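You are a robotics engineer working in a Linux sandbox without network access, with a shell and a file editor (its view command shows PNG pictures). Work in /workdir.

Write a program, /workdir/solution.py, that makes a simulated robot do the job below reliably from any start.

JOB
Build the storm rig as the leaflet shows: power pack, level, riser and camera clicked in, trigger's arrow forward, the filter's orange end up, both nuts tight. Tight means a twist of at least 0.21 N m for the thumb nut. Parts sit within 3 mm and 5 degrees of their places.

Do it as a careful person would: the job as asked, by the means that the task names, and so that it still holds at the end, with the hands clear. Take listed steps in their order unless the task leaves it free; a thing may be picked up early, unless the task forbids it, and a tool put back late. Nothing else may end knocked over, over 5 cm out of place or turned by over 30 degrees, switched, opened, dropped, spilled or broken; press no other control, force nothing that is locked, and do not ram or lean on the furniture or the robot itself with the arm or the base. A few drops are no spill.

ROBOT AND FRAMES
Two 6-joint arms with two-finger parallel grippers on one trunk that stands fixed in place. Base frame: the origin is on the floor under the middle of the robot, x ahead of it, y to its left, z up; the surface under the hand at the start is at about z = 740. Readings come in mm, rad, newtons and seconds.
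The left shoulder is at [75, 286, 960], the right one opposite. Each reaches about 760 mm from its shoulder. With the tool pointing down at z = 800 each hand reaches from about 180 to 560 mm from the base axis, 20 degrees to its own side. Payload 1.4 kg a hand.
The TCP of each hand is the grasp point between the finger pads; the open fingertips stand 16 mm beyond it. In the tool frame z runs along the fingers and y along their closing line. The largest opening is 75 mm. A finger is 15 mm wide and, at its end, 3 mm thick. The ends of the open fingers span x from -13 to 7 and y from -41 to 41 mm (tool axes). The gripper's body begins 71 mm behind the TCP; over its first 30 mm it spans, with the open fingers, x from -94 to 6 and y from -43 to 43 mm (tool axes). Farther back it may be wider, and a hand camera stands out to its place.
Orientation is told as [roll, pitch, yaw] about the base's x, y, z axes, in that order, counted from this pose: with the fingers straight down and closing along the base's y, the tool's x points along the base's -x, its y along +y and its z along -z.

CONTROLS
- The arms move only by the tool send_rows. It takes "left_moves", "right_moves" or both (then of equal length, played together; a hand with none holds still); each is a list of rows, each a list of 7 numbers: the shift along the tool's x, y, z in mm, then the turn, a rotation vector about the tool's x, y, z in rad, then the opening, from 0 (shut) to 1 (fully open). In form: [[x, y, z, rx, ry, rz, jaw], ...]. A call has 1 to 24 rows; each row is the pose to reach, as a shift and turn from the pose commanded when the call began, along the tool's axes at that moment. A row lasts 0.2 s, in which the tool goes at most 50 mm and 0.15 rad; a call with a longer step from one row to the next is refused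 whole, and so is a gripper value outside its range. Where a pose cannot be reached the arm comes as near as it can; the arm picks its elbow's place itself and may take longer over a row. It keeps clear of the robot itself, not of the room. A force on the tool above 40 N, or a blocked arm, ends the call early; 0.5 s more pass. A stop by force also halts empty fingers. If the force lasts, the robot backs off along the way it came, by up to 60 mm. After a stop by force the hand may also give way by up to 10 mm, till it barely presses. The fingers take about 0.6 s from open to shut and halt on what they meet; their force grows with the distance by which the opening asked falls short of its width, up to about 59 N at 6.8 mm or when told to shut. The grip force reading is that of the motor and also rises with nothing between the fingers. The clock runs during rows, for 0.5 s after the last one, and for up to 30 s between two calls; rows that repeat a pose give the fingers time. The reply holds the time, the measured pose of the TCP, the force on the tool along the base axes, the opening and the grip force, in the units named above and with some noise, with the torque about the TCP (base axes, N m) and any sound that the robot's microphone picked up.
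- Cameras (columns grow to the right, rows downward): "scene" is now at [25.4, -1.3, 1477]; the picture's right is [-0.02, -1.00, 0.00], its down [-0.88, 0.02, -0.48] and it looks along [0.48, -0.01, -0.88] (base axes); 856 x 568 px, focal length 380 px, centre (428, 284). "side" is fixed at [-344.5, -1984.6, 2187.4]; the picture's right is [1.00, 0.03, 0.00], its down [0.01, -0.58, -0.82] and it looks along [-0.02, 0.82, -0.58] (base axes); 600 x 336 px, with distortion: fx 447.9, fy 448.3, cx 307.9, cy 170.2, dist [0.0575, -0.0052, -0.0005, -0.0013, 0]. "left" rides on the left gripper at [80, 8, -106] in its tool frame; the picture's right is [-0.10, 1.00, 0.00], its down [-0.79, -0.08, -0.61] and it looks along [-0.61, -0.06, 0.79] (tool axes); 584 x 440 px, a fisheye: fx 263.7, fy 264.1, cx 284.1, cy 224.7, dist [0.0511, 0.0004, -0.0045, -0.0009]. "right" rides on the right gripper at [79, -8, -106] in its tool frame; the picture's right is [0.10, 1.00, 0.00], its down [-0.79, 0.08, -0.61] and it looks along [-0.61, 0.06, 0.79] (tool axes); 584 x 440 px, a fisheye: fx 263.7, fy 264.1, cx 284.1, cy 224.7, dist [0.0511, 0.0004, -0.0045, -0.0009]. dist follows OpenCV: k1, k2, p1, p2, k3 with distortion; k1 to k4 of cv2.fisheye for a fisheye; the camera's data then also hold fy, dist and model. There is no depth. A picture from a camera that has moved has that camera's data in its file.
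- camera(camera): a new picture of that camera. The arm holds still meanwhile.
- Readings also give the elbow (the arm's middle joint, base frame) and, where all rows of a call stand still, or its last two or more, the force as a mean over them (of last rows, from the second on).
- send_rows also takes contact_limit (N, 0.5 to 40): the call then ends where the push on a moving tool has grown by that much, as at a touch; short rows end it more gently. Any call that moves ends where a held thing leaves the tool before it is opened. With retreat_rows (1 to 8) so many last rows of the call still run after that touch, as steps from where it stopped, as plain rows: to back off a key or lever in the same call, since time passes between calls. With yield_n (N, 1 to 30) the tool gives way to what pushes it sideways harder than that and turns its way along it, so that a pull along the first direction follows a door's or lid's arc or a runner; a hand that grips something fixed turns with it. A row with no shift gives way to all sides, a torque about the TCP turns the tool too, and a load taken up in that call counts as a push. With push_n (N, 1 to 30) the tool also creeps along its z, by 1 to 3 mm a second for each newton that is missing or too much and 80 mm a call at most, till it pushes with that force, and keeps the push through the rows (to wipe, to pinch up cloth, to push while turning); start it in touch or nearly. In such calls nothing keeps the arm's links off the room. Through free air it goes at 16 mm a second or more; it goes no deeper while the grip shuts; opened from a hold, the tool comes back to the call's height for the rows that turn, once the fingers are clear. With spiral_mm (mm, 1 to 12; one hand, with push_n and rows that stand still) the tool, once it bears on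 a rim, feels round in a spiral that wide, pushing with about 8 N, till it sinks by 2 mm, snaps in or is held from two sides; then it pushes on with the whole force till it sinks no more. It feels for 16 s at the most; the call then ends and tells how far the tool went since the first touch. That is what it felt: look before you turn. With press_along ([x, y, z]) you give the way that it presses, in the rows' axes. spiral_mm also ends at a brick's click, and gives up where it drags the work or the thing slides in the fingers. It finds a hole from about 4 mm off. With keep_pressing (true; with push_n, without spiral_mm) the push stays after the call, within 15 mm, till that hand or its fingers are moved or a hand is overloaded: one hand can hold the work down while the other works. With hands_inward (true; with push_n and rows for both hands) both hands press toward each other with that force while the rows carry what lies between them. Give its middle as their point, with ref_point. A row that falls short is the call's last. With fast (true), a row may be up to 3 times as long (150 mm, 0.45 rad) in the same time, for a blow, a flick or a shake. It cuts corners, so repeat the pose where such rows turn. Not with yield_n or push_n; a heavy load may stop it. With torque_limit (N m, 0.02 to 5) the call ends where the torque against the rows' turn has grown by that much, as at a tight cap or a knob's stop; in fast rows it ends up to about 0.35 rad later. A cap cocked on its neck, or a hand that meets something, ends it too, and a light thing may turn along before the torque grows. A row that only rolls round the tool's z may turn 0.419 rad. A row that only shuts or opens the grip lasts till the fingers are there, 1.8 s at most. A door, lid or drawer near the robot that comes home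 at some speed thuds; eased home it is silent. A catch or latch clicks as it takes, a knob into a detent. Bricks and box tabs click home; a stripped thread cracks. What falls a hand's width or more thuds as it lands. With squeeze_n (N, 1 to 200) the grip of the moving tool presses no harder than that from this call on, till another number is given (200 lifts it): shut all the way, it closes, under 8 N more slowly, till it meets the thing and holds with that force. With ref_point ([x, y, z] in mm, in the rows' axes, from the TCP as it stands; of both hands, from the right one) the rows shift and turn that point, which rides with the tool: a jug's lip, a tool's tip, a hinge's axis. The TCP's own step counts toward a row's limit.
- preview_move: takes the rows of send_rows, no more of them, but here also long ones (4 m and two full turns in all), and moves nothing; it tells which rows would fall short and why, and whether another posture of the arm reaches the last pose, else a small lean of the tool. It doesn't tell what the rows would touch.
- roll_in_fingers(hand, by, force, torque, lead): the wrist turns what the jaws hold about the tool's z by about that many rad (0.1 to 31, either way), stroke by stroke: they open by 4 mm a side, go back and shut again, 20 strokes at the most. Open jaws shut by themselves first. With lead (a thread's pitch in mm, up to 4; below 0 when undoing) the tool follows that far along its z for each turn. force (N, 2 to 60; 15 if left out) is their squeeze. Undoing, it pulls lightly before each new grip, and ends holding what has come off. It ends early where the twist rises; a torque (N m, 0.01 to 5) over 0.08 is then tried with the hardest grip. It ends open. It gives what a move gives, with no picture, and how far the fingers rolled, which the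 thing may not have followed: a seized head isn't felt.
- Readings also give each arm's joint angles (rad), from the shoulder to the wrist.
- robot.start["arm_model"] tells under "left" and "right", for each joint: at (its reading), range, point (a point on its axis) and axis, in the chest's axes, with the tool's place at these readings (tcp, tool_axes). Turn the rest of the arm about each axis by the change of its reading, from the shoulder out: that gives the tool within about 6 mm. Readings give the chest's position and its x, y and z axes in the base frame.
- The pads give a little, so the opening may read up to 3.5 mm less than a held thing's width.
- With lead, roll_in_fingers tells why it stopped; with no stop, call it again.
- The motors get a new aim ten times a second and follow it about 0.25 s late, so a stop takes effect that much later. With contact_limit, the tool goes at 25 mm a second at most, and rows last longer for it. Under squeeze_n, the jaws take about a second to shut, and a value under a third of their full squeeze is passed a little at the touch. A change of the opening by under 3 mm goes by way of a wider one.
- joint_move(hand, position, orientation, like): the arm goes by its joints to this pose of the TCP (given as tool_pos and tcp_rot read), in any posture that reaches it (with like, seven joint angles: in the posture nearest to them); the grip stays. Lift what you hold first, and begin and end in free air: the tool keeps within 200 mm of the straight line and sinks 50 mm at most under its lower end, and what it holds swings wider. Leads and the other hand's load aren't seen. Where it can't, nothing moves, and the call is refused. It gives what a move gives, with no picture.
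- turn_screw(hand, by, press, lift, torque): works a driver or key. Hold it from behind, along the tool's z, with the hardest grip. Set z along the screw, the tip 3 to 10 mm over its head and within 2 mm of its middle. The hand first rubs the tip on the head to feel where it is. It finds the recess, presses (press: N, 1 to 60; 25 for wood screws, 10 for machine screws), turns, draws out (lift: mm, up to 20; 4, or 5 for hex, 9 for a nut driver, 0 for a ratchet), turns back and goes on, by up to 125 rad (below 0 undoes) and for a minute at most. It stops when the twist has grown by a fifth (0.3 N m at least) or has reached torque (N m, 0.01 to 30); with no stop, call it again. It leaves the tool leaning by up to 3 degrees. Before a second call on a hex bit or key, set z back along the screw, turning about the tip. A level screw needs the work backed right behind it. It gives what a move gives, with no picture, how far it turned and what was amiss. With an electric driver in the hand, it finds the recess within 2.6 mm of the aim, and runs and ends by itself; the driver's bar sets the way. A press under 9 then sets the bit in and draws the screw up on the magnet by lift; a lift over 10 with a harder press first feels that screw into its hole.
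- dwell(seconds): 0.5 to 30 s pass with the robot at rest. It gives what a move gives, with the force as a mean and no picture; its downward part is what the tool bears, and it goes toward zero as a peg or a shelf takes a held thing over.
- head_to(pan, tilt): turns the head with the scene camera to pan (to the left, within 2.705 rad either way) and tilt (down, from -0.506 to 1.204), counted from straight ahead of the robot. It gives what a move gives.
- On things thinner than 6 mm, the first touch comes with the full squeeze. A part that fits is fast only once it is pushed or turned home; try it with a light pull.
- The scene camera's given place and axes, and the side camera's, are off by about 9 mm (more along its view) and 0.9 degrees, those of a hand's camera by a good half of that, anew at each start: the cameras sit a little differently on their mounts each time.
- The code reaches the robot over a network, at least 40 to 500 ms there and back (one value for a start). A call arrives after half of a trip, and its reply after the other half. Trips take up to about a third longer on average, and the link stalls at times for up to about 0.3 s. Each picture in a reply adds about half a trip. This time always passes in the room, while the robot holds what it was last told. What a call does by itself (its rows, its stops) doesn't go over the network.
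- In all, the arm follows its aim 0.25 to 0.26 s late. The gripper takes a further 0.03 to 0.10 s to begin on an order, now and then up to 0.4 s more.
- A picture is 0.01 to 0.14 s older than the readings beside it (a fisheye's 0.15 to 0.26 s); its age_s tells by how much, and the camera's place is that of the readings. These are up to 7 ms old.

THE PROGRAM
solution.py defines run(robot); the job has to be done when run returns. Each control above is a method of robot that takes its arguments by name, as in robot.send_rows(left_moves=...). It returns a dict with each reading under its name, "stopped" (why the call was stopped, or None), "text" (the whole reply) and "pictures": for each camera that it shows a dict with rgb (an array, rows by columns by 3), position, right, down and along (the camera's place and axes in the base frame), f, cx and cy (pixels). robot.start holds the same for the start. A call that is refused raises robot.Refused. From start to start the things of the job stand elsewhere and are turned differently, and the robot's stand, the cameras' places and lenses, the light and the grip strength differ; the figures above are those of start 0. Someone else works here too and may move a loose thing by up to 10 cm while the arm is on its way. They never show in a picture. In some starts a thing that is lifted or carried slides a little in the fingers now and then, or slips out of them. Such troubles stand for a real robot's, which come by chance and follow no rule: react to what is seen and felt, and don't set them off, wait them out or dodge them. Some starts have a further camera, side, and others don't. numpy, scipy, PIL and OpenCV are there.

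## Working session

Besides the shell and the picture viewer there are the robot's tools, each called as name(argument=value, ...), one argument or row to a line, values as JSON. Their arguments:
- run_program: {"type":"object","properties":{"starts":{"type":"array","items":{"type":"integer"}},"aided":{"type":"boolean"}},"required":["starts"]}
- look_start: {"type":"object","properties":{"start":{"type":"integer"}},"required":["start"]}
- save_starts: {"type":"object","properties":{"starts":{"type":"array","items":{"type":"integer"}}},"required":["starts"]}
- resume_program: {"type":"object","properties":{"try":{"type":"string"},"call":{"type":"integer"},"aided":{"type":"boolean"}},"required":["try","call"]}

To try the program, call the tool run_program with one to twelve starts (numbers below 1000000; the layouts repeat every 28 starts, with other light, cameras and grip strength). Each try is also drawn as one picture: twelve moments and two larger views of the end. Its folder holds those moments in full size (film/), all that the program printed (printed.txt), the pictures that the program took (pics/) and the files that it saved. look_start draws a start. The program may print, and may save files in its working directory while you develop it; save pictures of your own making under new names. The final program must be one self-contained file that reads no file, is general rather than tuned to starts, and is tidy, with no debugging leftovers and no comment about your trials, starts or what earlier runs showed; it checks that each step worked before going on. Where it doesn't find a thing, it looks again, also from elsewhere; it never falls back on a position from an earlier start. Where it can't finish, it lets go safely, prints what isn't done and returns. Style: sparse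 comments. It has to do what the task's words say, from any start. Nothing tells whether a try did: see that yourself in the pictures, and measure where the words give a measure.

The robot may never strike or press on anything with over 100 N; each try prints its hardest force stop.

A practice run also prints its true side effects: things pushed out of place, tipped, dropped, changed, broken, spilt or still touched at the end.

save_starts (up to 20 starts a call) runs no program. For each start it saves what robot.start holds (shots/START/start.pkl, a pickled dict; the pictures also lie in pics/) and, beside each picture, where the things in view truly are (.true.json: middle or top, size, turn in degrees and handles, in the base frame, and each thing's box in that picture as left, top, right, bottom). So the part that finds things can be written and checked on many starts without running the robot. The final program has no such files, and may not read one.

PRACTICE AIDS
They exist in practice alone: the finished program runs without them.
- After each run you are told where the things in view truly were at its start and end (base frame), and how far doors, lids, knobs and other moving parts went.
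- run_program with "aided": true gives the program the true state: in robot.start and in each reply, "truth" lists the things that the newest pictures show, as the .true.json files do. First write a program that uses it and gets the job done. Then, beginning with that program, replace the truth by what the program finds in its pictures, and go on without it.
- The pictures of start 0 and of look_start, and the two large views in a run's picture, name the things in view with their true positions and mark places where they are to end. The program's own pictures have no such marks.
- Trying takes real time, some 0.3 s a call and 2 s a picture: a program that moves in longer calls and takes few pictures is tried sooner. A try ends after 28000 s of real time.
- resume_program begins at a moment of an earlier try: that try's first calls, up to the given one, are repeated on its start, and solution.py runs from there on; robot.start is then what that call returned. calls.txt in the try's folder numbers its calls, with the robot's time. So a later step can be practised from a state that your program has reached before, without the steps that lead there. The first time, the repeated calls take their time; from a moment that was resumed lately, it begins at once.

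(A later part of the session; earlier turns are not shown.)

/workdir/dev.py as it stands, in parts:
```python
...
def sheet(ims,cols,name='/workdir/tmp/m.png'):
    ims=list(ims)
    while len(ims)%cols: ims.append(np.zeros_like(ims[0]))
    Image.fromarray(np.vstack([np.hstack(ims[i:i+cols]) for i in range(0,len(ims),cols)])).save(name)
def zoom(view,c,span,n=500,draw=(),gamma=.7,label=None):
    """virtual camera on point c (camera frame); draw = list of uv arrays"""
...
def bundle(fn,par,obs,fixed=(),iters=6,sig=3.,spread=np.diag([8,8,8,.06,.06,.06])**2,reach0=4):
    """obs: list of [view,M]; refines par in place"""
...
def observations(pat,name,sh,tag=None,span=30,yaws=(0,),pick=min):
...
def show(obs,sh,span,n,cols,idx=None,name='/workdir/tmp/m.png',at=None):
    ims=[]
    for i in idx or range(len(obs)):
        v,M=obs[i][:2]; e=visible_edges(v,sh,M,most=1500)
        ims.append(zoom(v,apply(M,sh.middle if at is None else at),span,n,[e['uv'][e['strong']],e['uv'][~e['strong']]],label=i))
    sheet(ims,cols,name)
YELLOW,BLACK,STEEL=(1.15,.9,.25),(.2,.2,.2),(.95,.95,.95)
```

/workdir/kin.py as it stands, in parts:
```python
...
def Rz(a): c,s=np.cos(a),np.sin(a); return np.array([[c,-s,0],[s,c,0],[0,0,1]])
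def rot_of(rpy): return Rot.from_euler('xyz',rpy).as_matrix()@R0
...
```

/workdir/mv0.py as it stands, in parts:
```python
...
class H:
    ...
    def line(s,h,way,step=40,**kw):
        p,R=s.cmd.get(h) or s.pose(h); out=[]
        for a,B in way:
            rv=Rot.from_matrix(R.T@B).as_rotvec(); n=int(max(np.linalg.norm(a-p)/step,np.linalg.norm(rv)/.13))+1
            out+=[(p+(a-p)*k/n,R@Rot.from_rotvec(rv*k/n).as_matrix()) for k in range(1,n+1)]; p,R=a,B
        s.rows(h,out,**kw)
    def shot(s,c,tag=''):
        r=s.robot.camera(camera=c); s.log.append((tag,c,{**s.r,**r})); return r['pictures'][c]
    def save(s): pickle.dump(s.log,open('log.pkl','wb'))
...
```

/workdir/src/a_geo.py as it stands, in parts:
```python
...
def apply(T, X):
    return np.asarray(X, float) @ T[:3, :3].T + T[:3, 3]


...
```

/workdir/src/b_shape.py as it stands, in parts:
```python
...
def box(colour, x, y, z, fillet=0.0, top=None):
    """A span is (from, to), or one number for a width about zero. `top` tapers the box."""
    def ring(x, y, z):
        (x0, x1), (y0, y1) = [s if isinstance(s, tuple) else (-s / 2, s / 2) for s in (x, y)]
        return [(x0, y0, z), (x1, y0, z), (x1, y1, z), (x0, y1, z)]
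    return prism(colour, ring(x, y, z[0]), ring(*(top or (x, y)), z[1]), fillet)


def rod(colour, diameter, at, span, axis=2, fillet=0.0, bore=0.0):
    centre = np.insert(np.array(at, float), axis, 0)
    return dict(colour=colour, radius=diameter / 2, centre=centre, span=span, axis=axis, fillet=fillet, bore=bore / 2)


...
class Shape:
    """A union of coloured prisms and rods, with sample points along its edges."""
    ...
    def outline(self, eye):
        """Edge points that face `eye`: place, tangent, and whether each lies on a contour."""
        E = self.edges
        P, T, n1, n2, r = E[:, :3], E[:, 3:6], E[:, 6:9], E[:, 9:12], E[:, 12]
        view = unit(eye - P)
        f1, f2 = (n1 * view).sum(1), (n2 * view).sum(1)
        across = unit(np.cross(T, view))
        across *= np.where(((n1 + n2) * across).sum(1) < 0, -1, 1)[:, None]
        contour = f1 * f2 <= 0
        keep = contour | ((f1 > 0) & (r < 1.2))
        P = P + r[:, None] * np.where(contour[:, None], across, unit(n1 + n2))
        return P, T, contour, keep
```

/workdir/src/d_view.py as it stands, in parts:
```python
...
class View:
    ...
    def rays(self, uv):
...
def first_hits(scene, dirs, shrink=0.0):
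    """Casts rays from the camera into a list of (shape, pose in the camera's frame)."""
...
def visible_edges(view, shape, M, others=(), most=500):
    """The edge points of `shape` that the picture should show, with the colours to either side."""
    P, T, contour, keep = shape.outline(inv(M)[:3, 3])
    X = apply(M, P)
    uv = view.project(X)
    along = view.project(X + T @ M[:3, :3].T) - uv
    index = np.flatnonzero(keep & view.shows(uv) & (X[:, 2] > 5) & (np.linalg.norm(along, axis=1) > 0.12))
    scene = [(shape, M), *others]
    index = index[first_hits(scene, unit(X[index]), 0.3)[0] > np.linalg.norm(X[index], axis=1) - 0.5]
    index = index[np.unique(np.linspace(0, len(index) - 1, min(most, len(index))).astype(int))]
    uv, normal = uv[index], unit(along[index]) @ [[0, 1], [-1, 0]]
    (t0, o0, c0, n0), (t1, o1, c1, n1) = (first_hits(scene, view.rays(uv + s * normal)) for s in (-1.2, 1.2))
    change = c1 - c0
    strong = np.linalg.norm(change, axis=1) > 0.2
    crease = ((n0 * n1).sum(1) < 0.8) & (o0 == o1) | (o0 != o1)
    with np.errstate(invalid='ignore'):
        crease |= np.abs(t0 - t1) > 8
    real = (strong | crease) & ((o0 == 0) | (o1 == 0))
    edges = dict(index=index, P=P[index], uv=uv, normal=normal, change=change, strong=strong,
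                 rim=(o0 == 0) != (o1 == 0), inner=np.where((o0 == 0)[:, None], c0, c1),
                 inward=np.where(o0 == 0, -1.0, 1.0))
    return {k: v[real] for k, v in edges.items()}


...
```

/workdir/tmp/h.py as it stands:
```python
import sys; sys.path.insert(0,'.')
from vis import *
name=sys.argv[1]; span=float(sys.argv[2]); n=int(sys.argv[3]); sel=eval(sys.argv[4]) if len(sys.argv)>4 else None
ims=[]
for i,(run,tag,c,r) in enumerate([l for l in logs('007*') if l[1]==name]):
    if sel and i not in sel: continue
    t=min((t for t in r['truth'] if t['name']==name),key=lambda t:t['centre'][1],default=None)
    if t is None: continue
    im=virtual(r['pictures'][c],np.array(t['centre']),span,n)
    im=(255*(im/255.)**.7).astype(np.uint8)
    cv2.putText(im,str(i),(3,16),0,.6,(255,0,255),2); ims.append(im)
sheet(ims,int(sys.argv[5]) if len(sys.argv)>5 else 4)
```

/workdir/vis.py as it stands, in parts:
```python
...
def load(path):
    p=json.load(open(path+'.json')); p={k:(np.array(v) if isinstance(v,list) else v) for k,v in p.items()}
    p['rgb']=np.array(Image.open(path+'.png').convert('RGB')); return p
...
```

View /workdir/tmp/m.png

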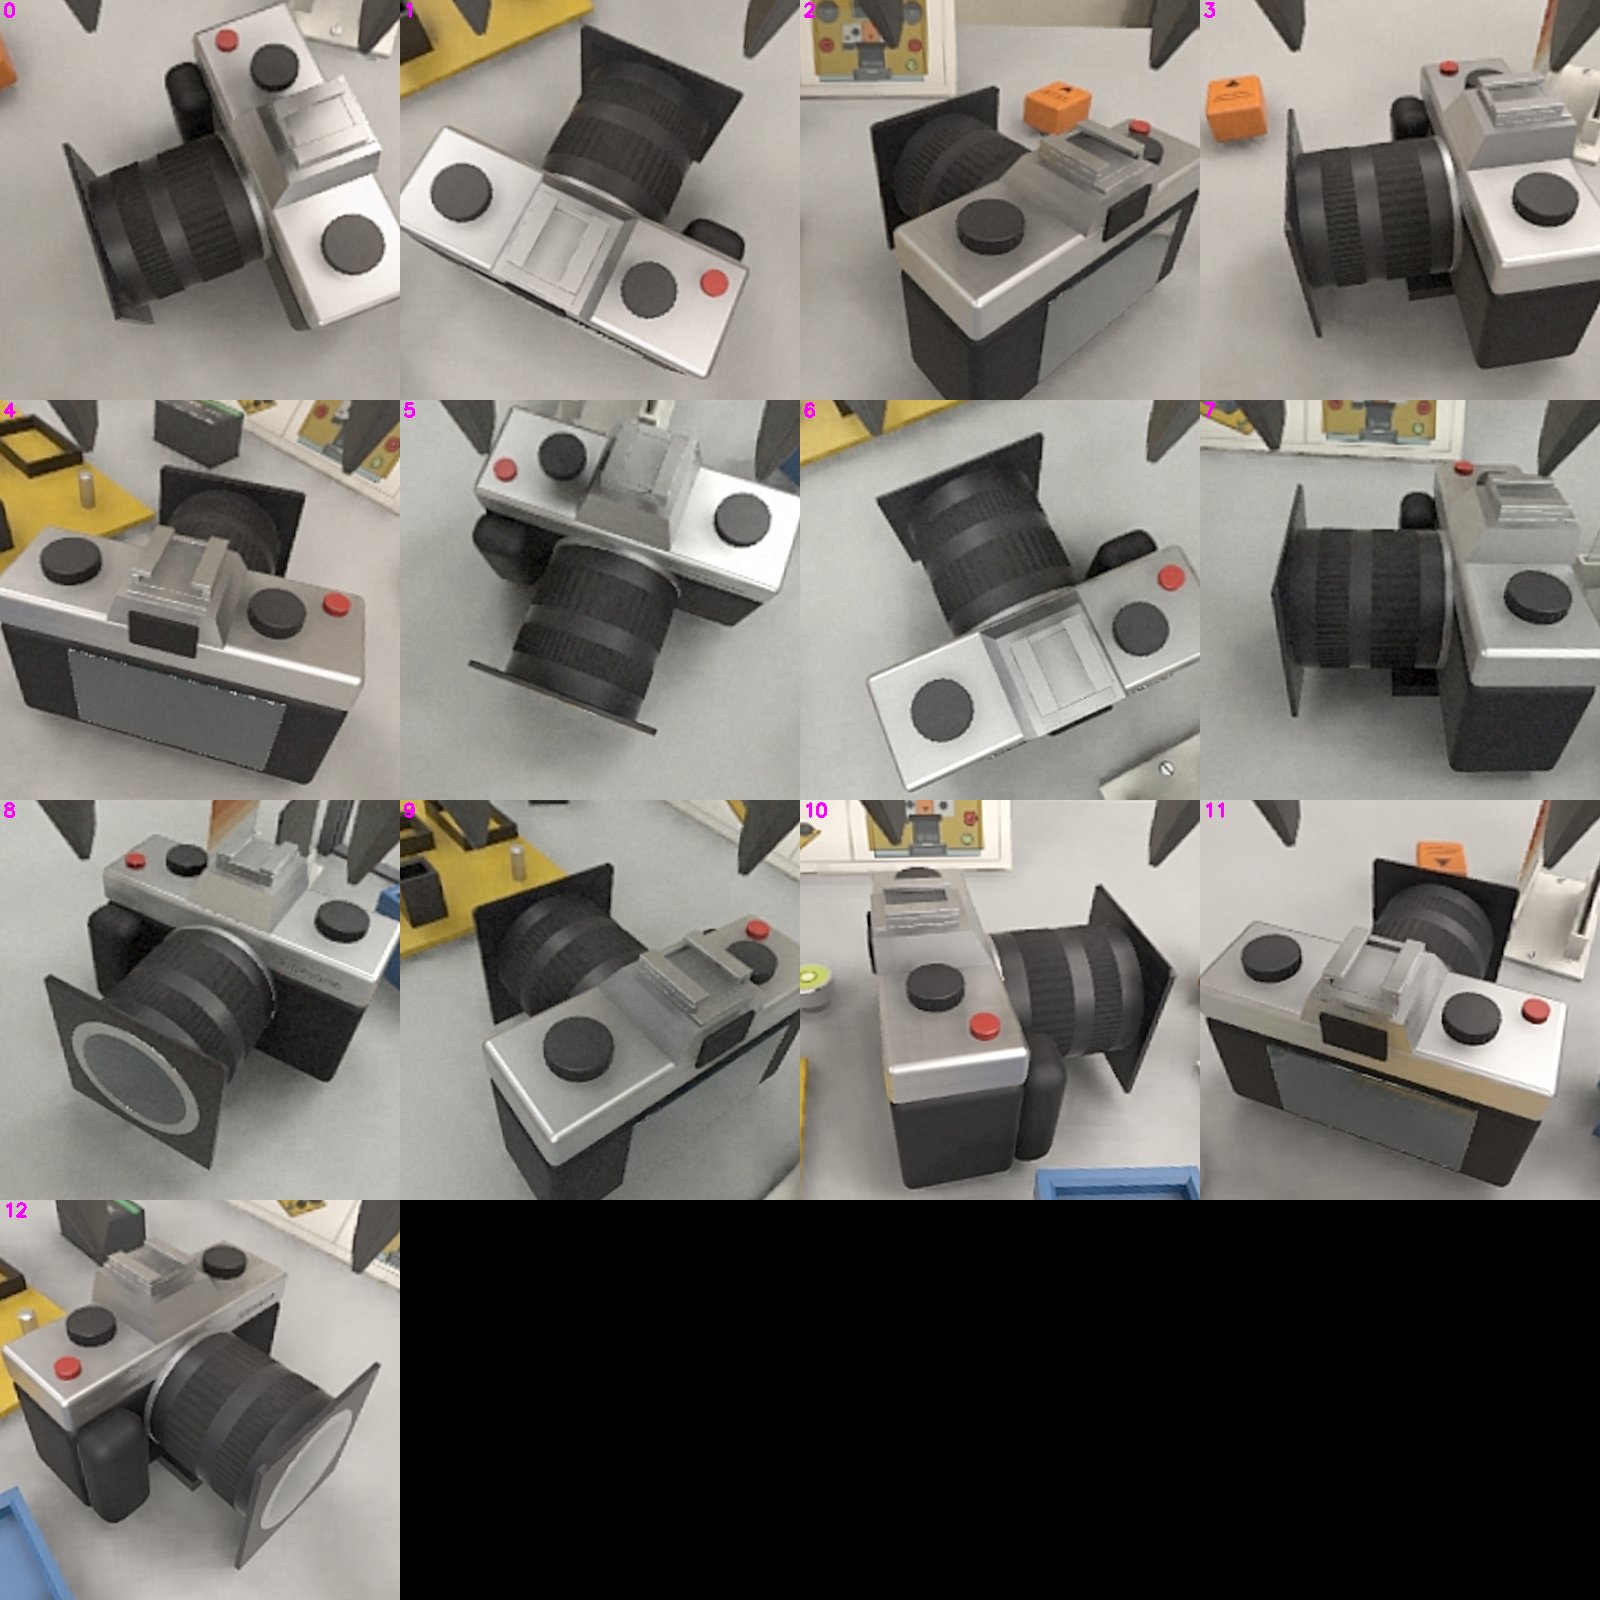

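```bash
cd /workdir && cat tmp/kin2.py; (cat kin.py mv0.py; cat <<'E'
def run(robot):
    s=H(robot); T=robot.start['truth']; h='right'
    t=[t for t in T if t['name']=='ground plate'][0]; A=Rz(np.radians(t['yaw'])); c=np.array(t['centre'])+A@[0,-8,0]
    s.r=robot.joint_move(hand='left',position=[170,480,980],orientation=[0,0,.9])
    R=rot_of([0,0,np.radians(t['yaw']+90)])
    def say(tag): print(tag,s.r['stopped'],s.r[h+'_tool_pos'],s.r[h+'_wrist_force'],s.r[h+'_ft_torque'],s.r[h+'_grip_width'],s.r[h+'_gripper_force'])
    s.line(h,[(np.r_[c[:2],900],R),(np.r_[c[:2],800],R)]); say('above'); s.shot(h,'a')
    s.line(h,[(np.r_[c[:2],750],R)],step=5,contact_limit=6); say('down'); print(s.r['text']); s.cmd[h]=None
    s.r=robot.send_rows(right_moves=[[0,0,0,0,0,0,1]]*3); say('still')
    s.r=robot.send_rows(right_moves=[[0,0,-3,0,0,0,1]]*3); say('up3'); s.shot(h,'b')
    s.r=robot.send_rows(right_moves=[[0,0,0,0,0,0,0]]*5); say('shut'); s.shot(h,'c')
    s.r=robot.send_rows(right_moves=[[0,0,-3*k,0,0,0,0] for k in range(1,6)]); say('lift'); s.shot(h,'d')
    s.r=robot.dwell(seconds=1); say('dwell')
    s.r=robot.send_rows(right_moves=[[6*k,0,0,0,0,0,0] for k in range(1,12)]); say('pull'); s.shot(h,'e')
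    s.r=robot.send_rows(right_moves=[[0,0,3*k,0,0,0,0] for k in range(1,6)]); say('set')
    s.r=robot.send_rows(right_moves=[[0,0,0,0,0,0,1]]*4+[[0,0,-30*k,0,0,0,1] for k in range(1,4)]); say('away'); s.shot(h,'f')
    s.save()
E
) > solution.py
```

```text
exec(open('dev.py').read())
import kin
from scipy.optimize import least_squares
D=[o for o in pickle.load(open('tmp/kin1.pkl','rb'))]
MO={'left':twist(np.array([79.4675, 7.8702, -107.0762, -0.4965, -0.5471, 1.6018])),'right':twist(np.array([79.4383, -7.8518, -106.1266, -0.5337, -0.4836, 1.4152]))}
def jac(h,q):
    p,R,_=kin.fk(h,q); T=pose(p,R); J=[]
    for j in range(6):
        d=np.zeros(6); d[j]=1e-5; J.append(untwist(inv(T)@pose(*kin.fk(h,q+d)[:2]))/1e-5)
    return T,np.array(J).T
def grav(h,q):
    def pts(q):
        p,R,(sh,el,w1,w)=kin.fk(h,q); return np.array([el[2],w1[2],(p+R@[-35,0,-90])[2]])
    return np.array([-(pts(q+1e-5*np.eye(6)[j])-pts(q))/1e-5 for j in range(6)])/300
groups=sorted({(o['run'],o['h']) for o in D}); G=len(groups)

for i,o in enumerate(D): o['dir']=np.tanh((o['q']-D[i-1]['q'])*50) if i and (D[i-1]['run'],D[i-1]['h'])==(o['run'],o['h']) else np.zeros(6)

D=[o for o in D if (o['run'],o['h'])!=('008_start21','left')]
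for o in D: o['T'],o['J']=jac(o['h'],o['q']); o['g']=grav(o['h'],o['q'])
groups=sorted({(o['run'],o['h']) for o in D}); G=len(groups)
for mode in ('','t','w','t w','l','w l','r w','s','w s','c','w c','t r w l s'):
  rows=[];rhs=[];sg=np.array([.4,.4,.4,.003,.003,.003]); W=42; N=G*W+20; mode=mode.split()
  for o in D:
    T,J,g=o['T'],o['J'],o['g']; C=o['plate']@inv(o['M']); e=untwist(inv(T)@C@inv(MO[o['h']]))
    k=groups.index((o['run'],o['h']))*W; A=np.zeros((6,N)); A[:,k:k+6]=J; A[:,k+6:k+12]=adjoint(pose(MO[o['h']][:3,3]))
    A[:,k+12:k+18]=adjoint(inv(T)@pose(o['plate'][:3,3]))
    for n,(j,m) in enumerate([(1,0),(1,1),(1,2),(2,1),(2,2),(3,2),(4,2),(5,2)]): A[:,G*W+n]=J[:,j]*g[j,m]
    A[:,G*W+8:G*W+14]=J*o['dir']
    if 'w' in mode: A[3:,k+24:k+27]=J[3:,3:]
    if 'l' in mode:
        pts=kin.fk(o['h'],o['q'])[2]
        for n in range(3): A[:3,k+27+n]=T[:3,:3].T@(pts[n+1]-pts[n])
    if 's' in mode: A[:,k+18:k+24]=J*(o['q']-[.5,.8,1,1,1.57,0])
    if 'c' in mode: A[:,k+30:k+36]=J*np.sin(o['q']*2); A[:,k+36:k+42]=J*np.cos(o['q']*2)
    rows.append(A/sg[:,None]); rhs.append(e/sg)
  pr=np.r_[np.tile([.03]*6+[4,4,4,.007,.007,.007]+([15]*3 if 't' in mode else [.4,.4,.1])+([.02]*3 if 'r' in mode else [1e-4,1e-4,.005])+[.02]*6+[.04]*3+[.03]*3+[.01]*12,G),[.05]*20]
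  A=np.vstack(rows);b=np.hstack(rhs); x=np.linalg.solve(A.T@A+np.diag(pr**-2),A.T@b); r=((b-A@x).reshape(-1,6)*sg)
  ev=-.5*(((b-A@x)**2).sum()+((x/pr)**2).sum())-.5*np.linalg.slogdet((A*pr).T@(A*pr)+np.eye(N))[1]
  print(mode,round(ev),'rms',r.std(0)[:3],np.degrees(r.std(0)[3:]),'shared',np.degrees(x[G*W:G*W+14]))
  if mode==['w']:
    for k,g in enumerate(groups): y=x[k*W:k*W+W]; print(g,np.degrees(y[:6]),y[6:9],np.degrees(y[9:12]),np.degrees(y[24:27]))
```

run_program(
  starts=[12],
  aided=true,
)

```text
start 12: the program ran to its end; ended at 24 s after 17 calls; force stops 0; side effects: none; picture: runs/009_start12/film.png
truly, at the start (base frame, mm): ground plate middle [417.0, -122.0, 760.0], turned -85.0 degrees; lightning trigger middle [625.0, -403.0, 755.0], turned 44.0 degrees; filter holder middle [264.0, -500.0, 781.0], turned 108.0 degrees; square dark filter middle [414.0, -530.0, 782.0], turned -90.0 degrees; tall graduated filter middle [455.0, -530.0, 795.0], turned -90.0 degrees; round weight middle [579.0, 44.0, 748.0], turned -25.0 degrees; round weight middle [628.0, 241.0, 748.0], turned -12.0 degrees; roof post middle [505.0, 270.0, 847.0], turned -90.0 degrees; roof post middle [505.0, 200.0, 847.0], turned -90.0 degrees; rain roof middle [338.0, 182.0, 752.0], turned -111.0 degrees; camera riser middle [308.0, -364.0, 766.0], turned 115.0 degrees; power pack middle [605.0, -158.0, 760.0], turned 100.0 degrees; bubble level middle [228.0, -302.0, 750.0], turned 53.0 degrees; silver camera middle [460.0, -356.0, 788.0], turned 129.0 degrees; thumb nut middle [243.0, -57.0, 747.0], turned -138.0 degrees; thumb nut middle [255.0, -181.0, 747.0], turned -135.0 degrees
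truly, at the end (base frame, mm): ground plate middle [355.0, -127.0, 760.0], turned -85.0 degrees; lightning trigger middle [625.0, -403.0, 755.0], turned 44.0 degrees; filter holder middle [264.0, -500.0, 781.0], turned 108.0 degrees; square dark filter middle [414.0, -530.0, 782.0], turned -90.0 degrees; tall graduated filter middle [455.0, -530.0, 795.0], turned -90.0 degrees; round weight middle [579.0, 44.0, 748.0], turned -25.0 degrees; round weight middle [628.0, 241.0, 748.0], turned -12.0 degrees; roof post middle [505.0, 270.0, 847.0], turned -90.0 degrees; roof post middle [505.0, 200.0, 847.0], turned -90.0 degrees; rain roof middle [338.0, 182.0, 752.0], turned -111.0 degrees; camera riser middle [308.0, -364.0, 766.0], turned 115.0 degrees; power pack middle [605.0, -158.0, 760.0], turned 100.0 degrees; bubble level middle [228.0, -302.0, 750.0], turned 53.0 degrees; silver camera middle [460.0, -356.0, 788.0], turned 129.0 degrees; thumb nut middle [243.0, -57.0, 747.0], turned -138.0 degrees; thumb nut middle [255.0, -181.0, 747.0], turned -135.0 degrees
above None [407.8, -123.7, 801.6] [0.3, -0.1, 1.1] [0.01, 0.02, 0.02] 75.2 0.0
off right stopped in row 10 (right hand): the force on the tool changed by as much as was asked; the commanded pose now lies on the row's line, as far along as the tool got [ 0.36955758  0.49724594 16.6       ] 11 {'left_joint angles': [-0.998, -0.059, 0.0, 1.885, 1.316, 1.578, -0.094], 'right_joint angles': [0.433, 0.843, 0.0, 1.503, 0.799, 1.571, 0.344]}
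down stopped in row 10 (right hand): the force on the tool changed by as much as was asked; the commanded pose now lies on the row's line, as far along as the tool got [409.4, -122.2, 766.6] [0.4, 1.4, 1.5] [-0.1, -0.03, 0.03] 74.8 0.1
clock: 7.5
left_tool_pos: [170.5, 481.5, 979.3]
left_tcp_rot: [0.007, 0.001, 0.906]
left_wrist_force: [0.1, -0.4, -1.3]
left_ft_torque: [0.0, 0.0, -0.07]
left_grip_width: 75.2
left_gripper_force: 0.1
left_joint angles: [-0.998, -0.059, 0.0, 1.885, 1.316, 1.578, -0.094]
left_elbow: [62.1, 303.9, 1224.1]
right_tool_pos: [409.4, -122.2, 766.6]
right_tcp_rot: [-0.002, 0.004, 0.089]
right_wrist_force: [0.4, 1.4, 1.5]
right_ft_torque: [-0.1, -0.03, 0.03]
right_grip_width: 74.8
right_gripper_force: 0.1
right_joint angles: [0.433, 0.843, 0.0, 1.503, 0.799, 1.571, 0.344]
right_elbow: [257.0, -209.1, 1136.0]
right joints allow a turn about the tool's z of: [1.745, -2.443]
chest position: [-0.1, -0.0, 959.9]
chest axes: [[1.0, 0.0, 0.0], [0.0, 1.0, 0.0], [0.0, 0.0, 1.0]]
head pan, tilt: [-0.197, 1.087]
stopped in row 10 (right hand): the force on the tool changed by as much as was asked; the commanded pose now lies on the row's line, as far along as the tool got
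still None [409.6, -122.6, 766.6] [-1.6, 0.5, 2.6] [-0.04, 0.0, -0.03] 74.8 0.0
up3 None [409.4, -122.6, 767.8] [2.0, 1.4, -0.8] [0.0, -0.01, -0.01] 75.2 0.1
shut None [409.1, -126.6, 767.9] [-1.8, -1.3, 0.1] [-0.11, -0.14, 0.04] 44.8 55.0
lift None [409.3, -126.2, 770.5] [-0.3, -0.4, -18.7] [-0.08, 0.29, 0.0] 44.8 55.2
dwell None [409.5, -126.1, 770.6] [-0.5, -0.9, -18.1] [-0.04, 0.25, -0.02] 44.8 55.1
pull None [345.6, -131.8, 773.5] [3.4, 1.3, -23.4] [-0.08, 0.29, 0.02] 44.8 55.2
set None [346.0, -131.0, 767.2] [1.4, -1.0, -5.1] [-0.41, 0.34, 0.11] 44.8 54.9
away None [343.5, -129.8, 855.2] [-0.6, -0.6, -0.9] [0.03, -0.05, 0.03] 74.8 0.0
```

```bash
cd /workdir
cat > tmp/cam.py <<'E'
exec(open('dev.py').read())
SILVER,RED=(1.05,1.05,1.05),(1.1,.25,.25)
def fn(w,yb,yf,z0,z1,z2,lz,ld,fy,fw,fz0,fz1,d1x,d1y,d1d,d1h,d2x,d2y,d2d,bx,by,bd,bh,gx0,gx1,gy,gz0,gz1,hw,hw2,hy0,hy1,hz,sw,si,sy0,sy1,sz,sw_,s0,s1,ew,e0,e1):
    return [box(BLACK,w,(yf,yb),(z0,z1),2),box(SILVER,w,(yf,yb),(z1,z2),1.5),rod(BLACK,ld,(0,lz),(fy+2,yf),1),box(BLACK,fw,(fy,fy+2),(fz0,fz1)),
     rod(BLACK,d1d,(d1x,d1y),(z2,d1h)),rod(BLACK,d2d,(d2x,d2y),(z2,d1h)),rod(RED,bd,(bx,by),(z2,bh)),box(BLACK,(gx0,gx1),(gy,yf+4),(gz0,gz1),5),
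     box(SILVER,hw,(yf+1,yb-1),(z2,hz),top=(hw2,(hy0,hy1))),box(SILVER,(si/2,sw/2),(sy0,sy1),(hz,sz)),box(SILVER,(-sw/2,-si/2),(sy0,sy1),(hz,sz)),
     box((.6,.65,.65),sw_,(yb-1,yb+.3),(s0,s1)),box(BLACK,ew,(yb-3,yb+.5),(e0,e1))]
par=dict(w=124,yb=51.5,yf=10,z0=8,z1=64,z2=77,lz=42,ld=56,fy=-52,fw=66,fz0=9,fz1=75,d1x=40,d1y=31,d1d=20,d1h=82,d2x=-32,d2y=31,d2d=18,bx=-50,by=20,bd=9,bh=80,gx0=-60,gx1=-36,gy=-4,gz0=12,gz1=58,hw=38,hw2=28,hy0=17,hy1=48,hz=90,sw=24,si=13,sy0=20,sy1=46,sz=97,sw_=76,s0=16,s1=60,ew=20,e0=72,e1=84)
obs=observations('007*','silver camera',Shape(fn(**par)))
sh=bundle(fn,par,obs,fixed=('w',),iters=10)
show(obs,sh,170,520,3,[1,2,3,4,8,12])
pickle.dump(par,open('tmp/cam.pkl','wb'))
E
python tmp/cam.py
```

```text
yb=50.5?0.8, yf=9.0?0.8, z0=8.9?0.8, z1=62.1?0.7, z2=78.1?0.7, lz=42.4?0.8, ld=59.4, fy=-53.9?0.8, fw=70.7, fz0=7.9?0.8, fz1=78.2?0.8, d1x=40.3, d1y=30.7?0.8, d1d=20.2, d1h=83.6?0.7, d2x=-32.3, d2y=32.7?0.8, d2d=18.2, bx=-51.5, by=20.6?0.8, bd=8.9, bh=81.1?0.8, gx0=-60.4?2.5, gx1=-38.2?0.4, gy=-7.4?0.8, gz0=11.4?2.3, gz1=58.0?3.0, hw=38.5, hw2=30.4, hy0=17.6?0.8, hy1=51.1?0.8, hz=90.3?0.7, sw=24.3, si=12.1, sy0=21.6?0.8, sy1=45.7?0.8, sz=97.0?0.7, sw_=71.1?0.3, s0=13.5?0.8, s1=58.1?0.8, ew=21.9, e0=69.9?0.8, e1=85.6?0.8
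shares [0.86 0.87 0.8  0.81 0.9  0.85 0.82 0.82 0.87 0.76 0.91 0.8  0.86]
```

View /workdir/tmp/m.png

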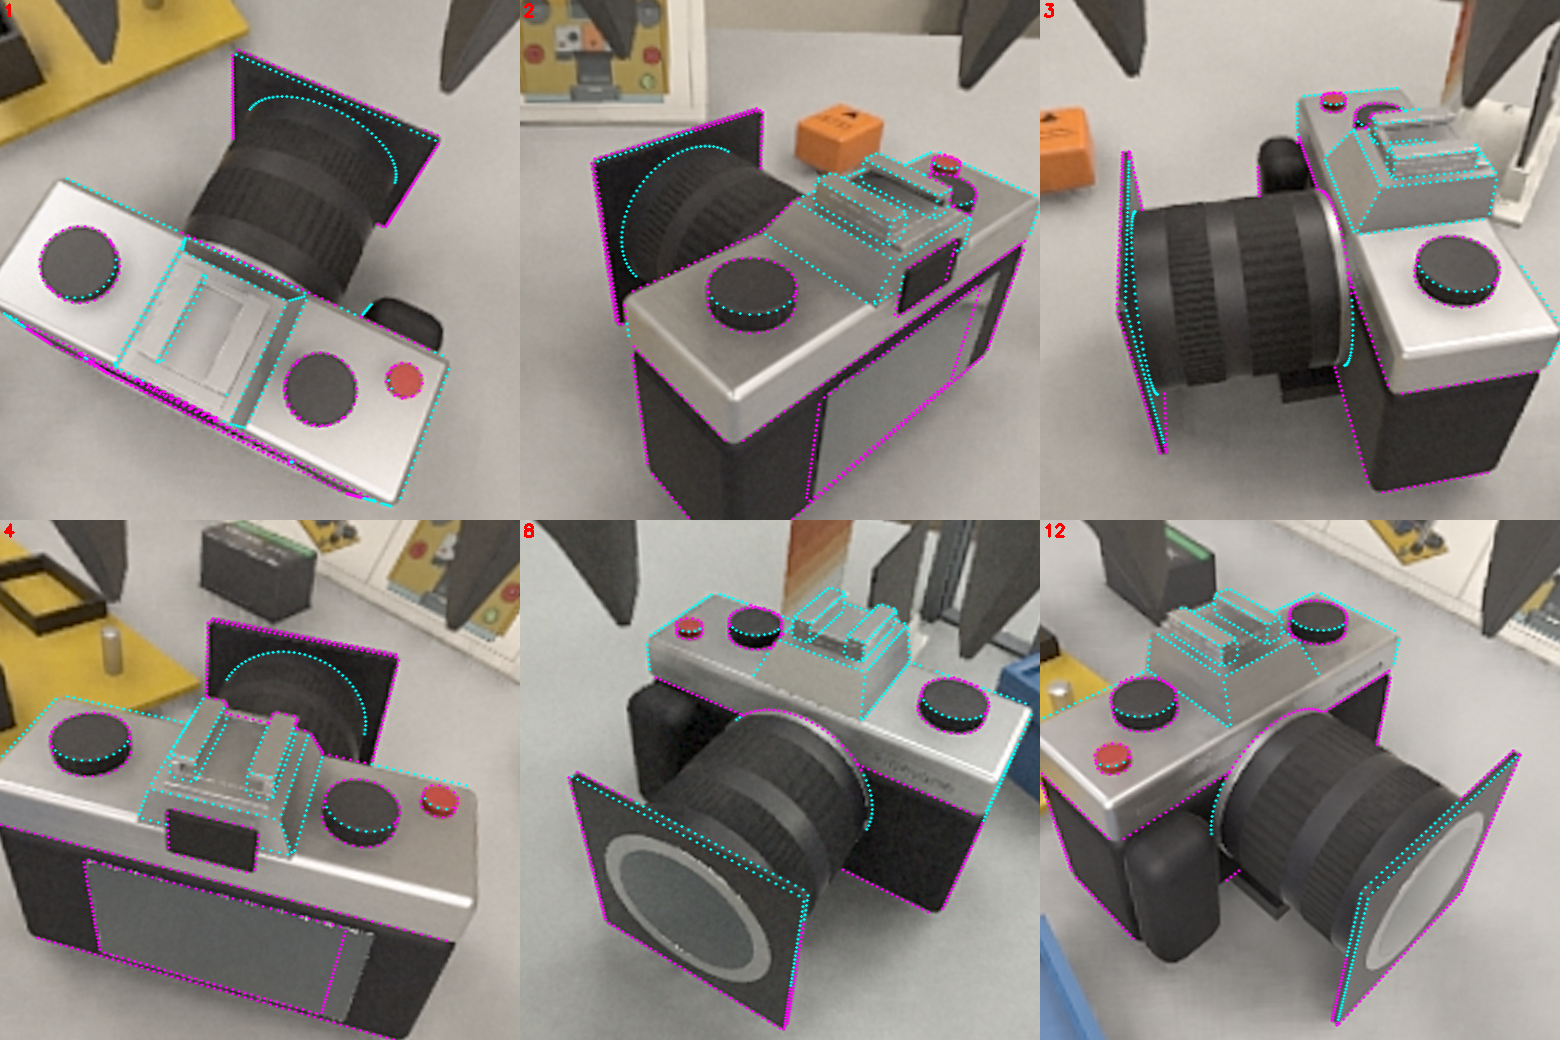

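```bash
cd /workdir && python - <<'E'
import re
s=open('src/b_shape.py').read()
s=s.replace('''        """Edge points that face `eye`: place, tangent, and whether each lies on a contour."""''','''        """The edge points as seen from `eye`: place, tangent, rounding, and whether each can show."""''').replace("return P, T, contour, keep","return P, T, np.where(n1.any(1), r, 0), keep")
open('src/b_shape.py','w').write(s)
s=open('src/d_view.py').read()
s=s.replace("P, T, contour, keep = shape.outline","P, T, fillet, keep = shape.outline")
s=s.replace("np.linalg.norm(X[index], axis=1) - 0.5]","np.linalg.norm(X[index], axis=1) - 0.5\n                  - 1.5 * fillet[index]]")
s=s.replace("""    (t0, o0, c0, n0), (t1, o1, c1, n1) = (first_hits(scene, view.rays(uv + s * normal)) for s in (-1.2, 1.2))""","""    aside = normal * (1.2 + 0.45 * fillet[index] * view.f[0] / np.linalg.norm(X[index], axis=1))[:, None]
    (t0, o0, c0, n0), (t1, o1, c1, n1) = (first_hits(scene, view.rays(uv + s * aside)) for s in (-1, 1))""")
open('src/d_view.py','w').write(s)
E
cat > tmp/cam.py <<'E'
exec(open('dev.py').read())
SILVER,RED=(1.05,1.05,1.05),(1.1,.25,.25)
def fn(w,yb,yf,z0,z1,z2,lz,ld,fy,fw,fz0,fz1,d1x,d1y,d1d,d1h,d2x,d2y,d2d,bx,by,bd,bh,gx0,gx1,gy,gz0,gz1,hw,hw2,hy0,hy1,hz,sw,si,sy0,sy1,sz,sx0,sx1,s0,s1,ew,e0,e1,pw,py,pz):
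    return [box(BLACK,w,(yf,yb),(z0,z1),2),box(SILVER,w,(yf,yb),(z1,z2),1.5),rod(BLACK,ld,(0,lz),(fy+2,yf-2),1),box(BLACK,fw,(fy,fy+2),(fz0,fz1)),
     rod(BLACK,d1d,(d1x,d1y),(z2,d1h)),rod(BLACK,d2d,(d2x,d2y),(z2,d1h)),rod(RED,bd,(bx,by),(z2,bh)),box(BLACK,(gx0,gx1),(gy,yf+4),(gz0,gz1),5),
     box(SILVER,hw,(yf+1,yb-1),(z2,hz),top=(hw2,(hy0,hy1))),box(SILVER,(si/2,sw/2),(sy0,sy1),(hz,sz)),box(SILVER,(-sw/2,-si/2),(sy0,sy1),(hz,sz)),
     box((.6,.65,.65),(sx0,sx1),(yb-1,yb+.3),(s0,s1)),box(BLACK,ew,(yb-3,yb+.5),(e0,e1)),box(BLACK,pw,(py,41),(0,pz)),rod(SILVER,ld,(0,lz),(yf-2,yf),1)]
par=pickle.load(open('tmp/cam.pkl','rb')); par.pop('sw_',0); par.update(sx0=-43,sx1=35,pw=38,py=-9,pz=8,fw=70.1,z2=78,fy=-52,yb=52,yf=10.5)
for k in par:
    if k in('d1y','d2y','by','gy','hy0','hy1','sy0','sy1') and par['sy1']<46.5: par[k]+=1.4
obs=observations('007*','silver camera',Shape(fn(**par)))
sh=bundle(fn,par,obs,fixed=('fw','z2','fy'),iters=10)
show(obs,sh,70,400,4,[3,7,12,10],at=(0,0,5),name='tmp/m1.png')
ims=[zoom(obs[i][0],apply(obs[i][1],(0,33,94)),50,400,gamma=1.3) for i in (2,4,9,11)]
sheet([np.array(Image.open('tmp/m1.png')),np.hstack(ims)],1)
E
python tmp/cam.py; cp tmp/m.png tmp/m2.png; python tmp/h.py 'camera riser' 100 310 None 5; cp tmp/m.png tmp/m3.png;  python tmp/h.py 'filter holder' 130 390 "[0,1,2,3,4,5,6,7,8,9,10,12]" 4
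```

```text
w=122.7, yb=51.4, yf=9.9, z0=9.2, z1=62.4, lz=41.9, ld=58.8, fz0=8.2, fz1=77.9, d1x=39.9, d1y=31.8, d1d=20.0, d1h=83.5, d2x=-32.0, d2y=33.7, d2d=18.0, bx=-51.0, by=21.7, bd=8.7, bh=81.0, gx0=-61.1, gx1=-37.9, gy=-5.7, gz0=11.7?0.5, gz1=62.8, hw=38.1, hw2=30.1, hy0=18.8, hy1=51.9, hz=90.1, sw=24.0, si=12.0, sy0=22.8, sy1=46.6, sz=96.7, s0=13.9, s1=58.3, ew=21.8, e0=70.1, e1=85.7, sx0=-42.3, sx1=35.2, pw=36.5?0.4, py=-9.7, pz=7.7?0.7
shares [0.81 0.86 0.8  0.83 0.93 0.88 0.78 0.83 0.92 0.77 0.87 0.88 0.9 ]
```

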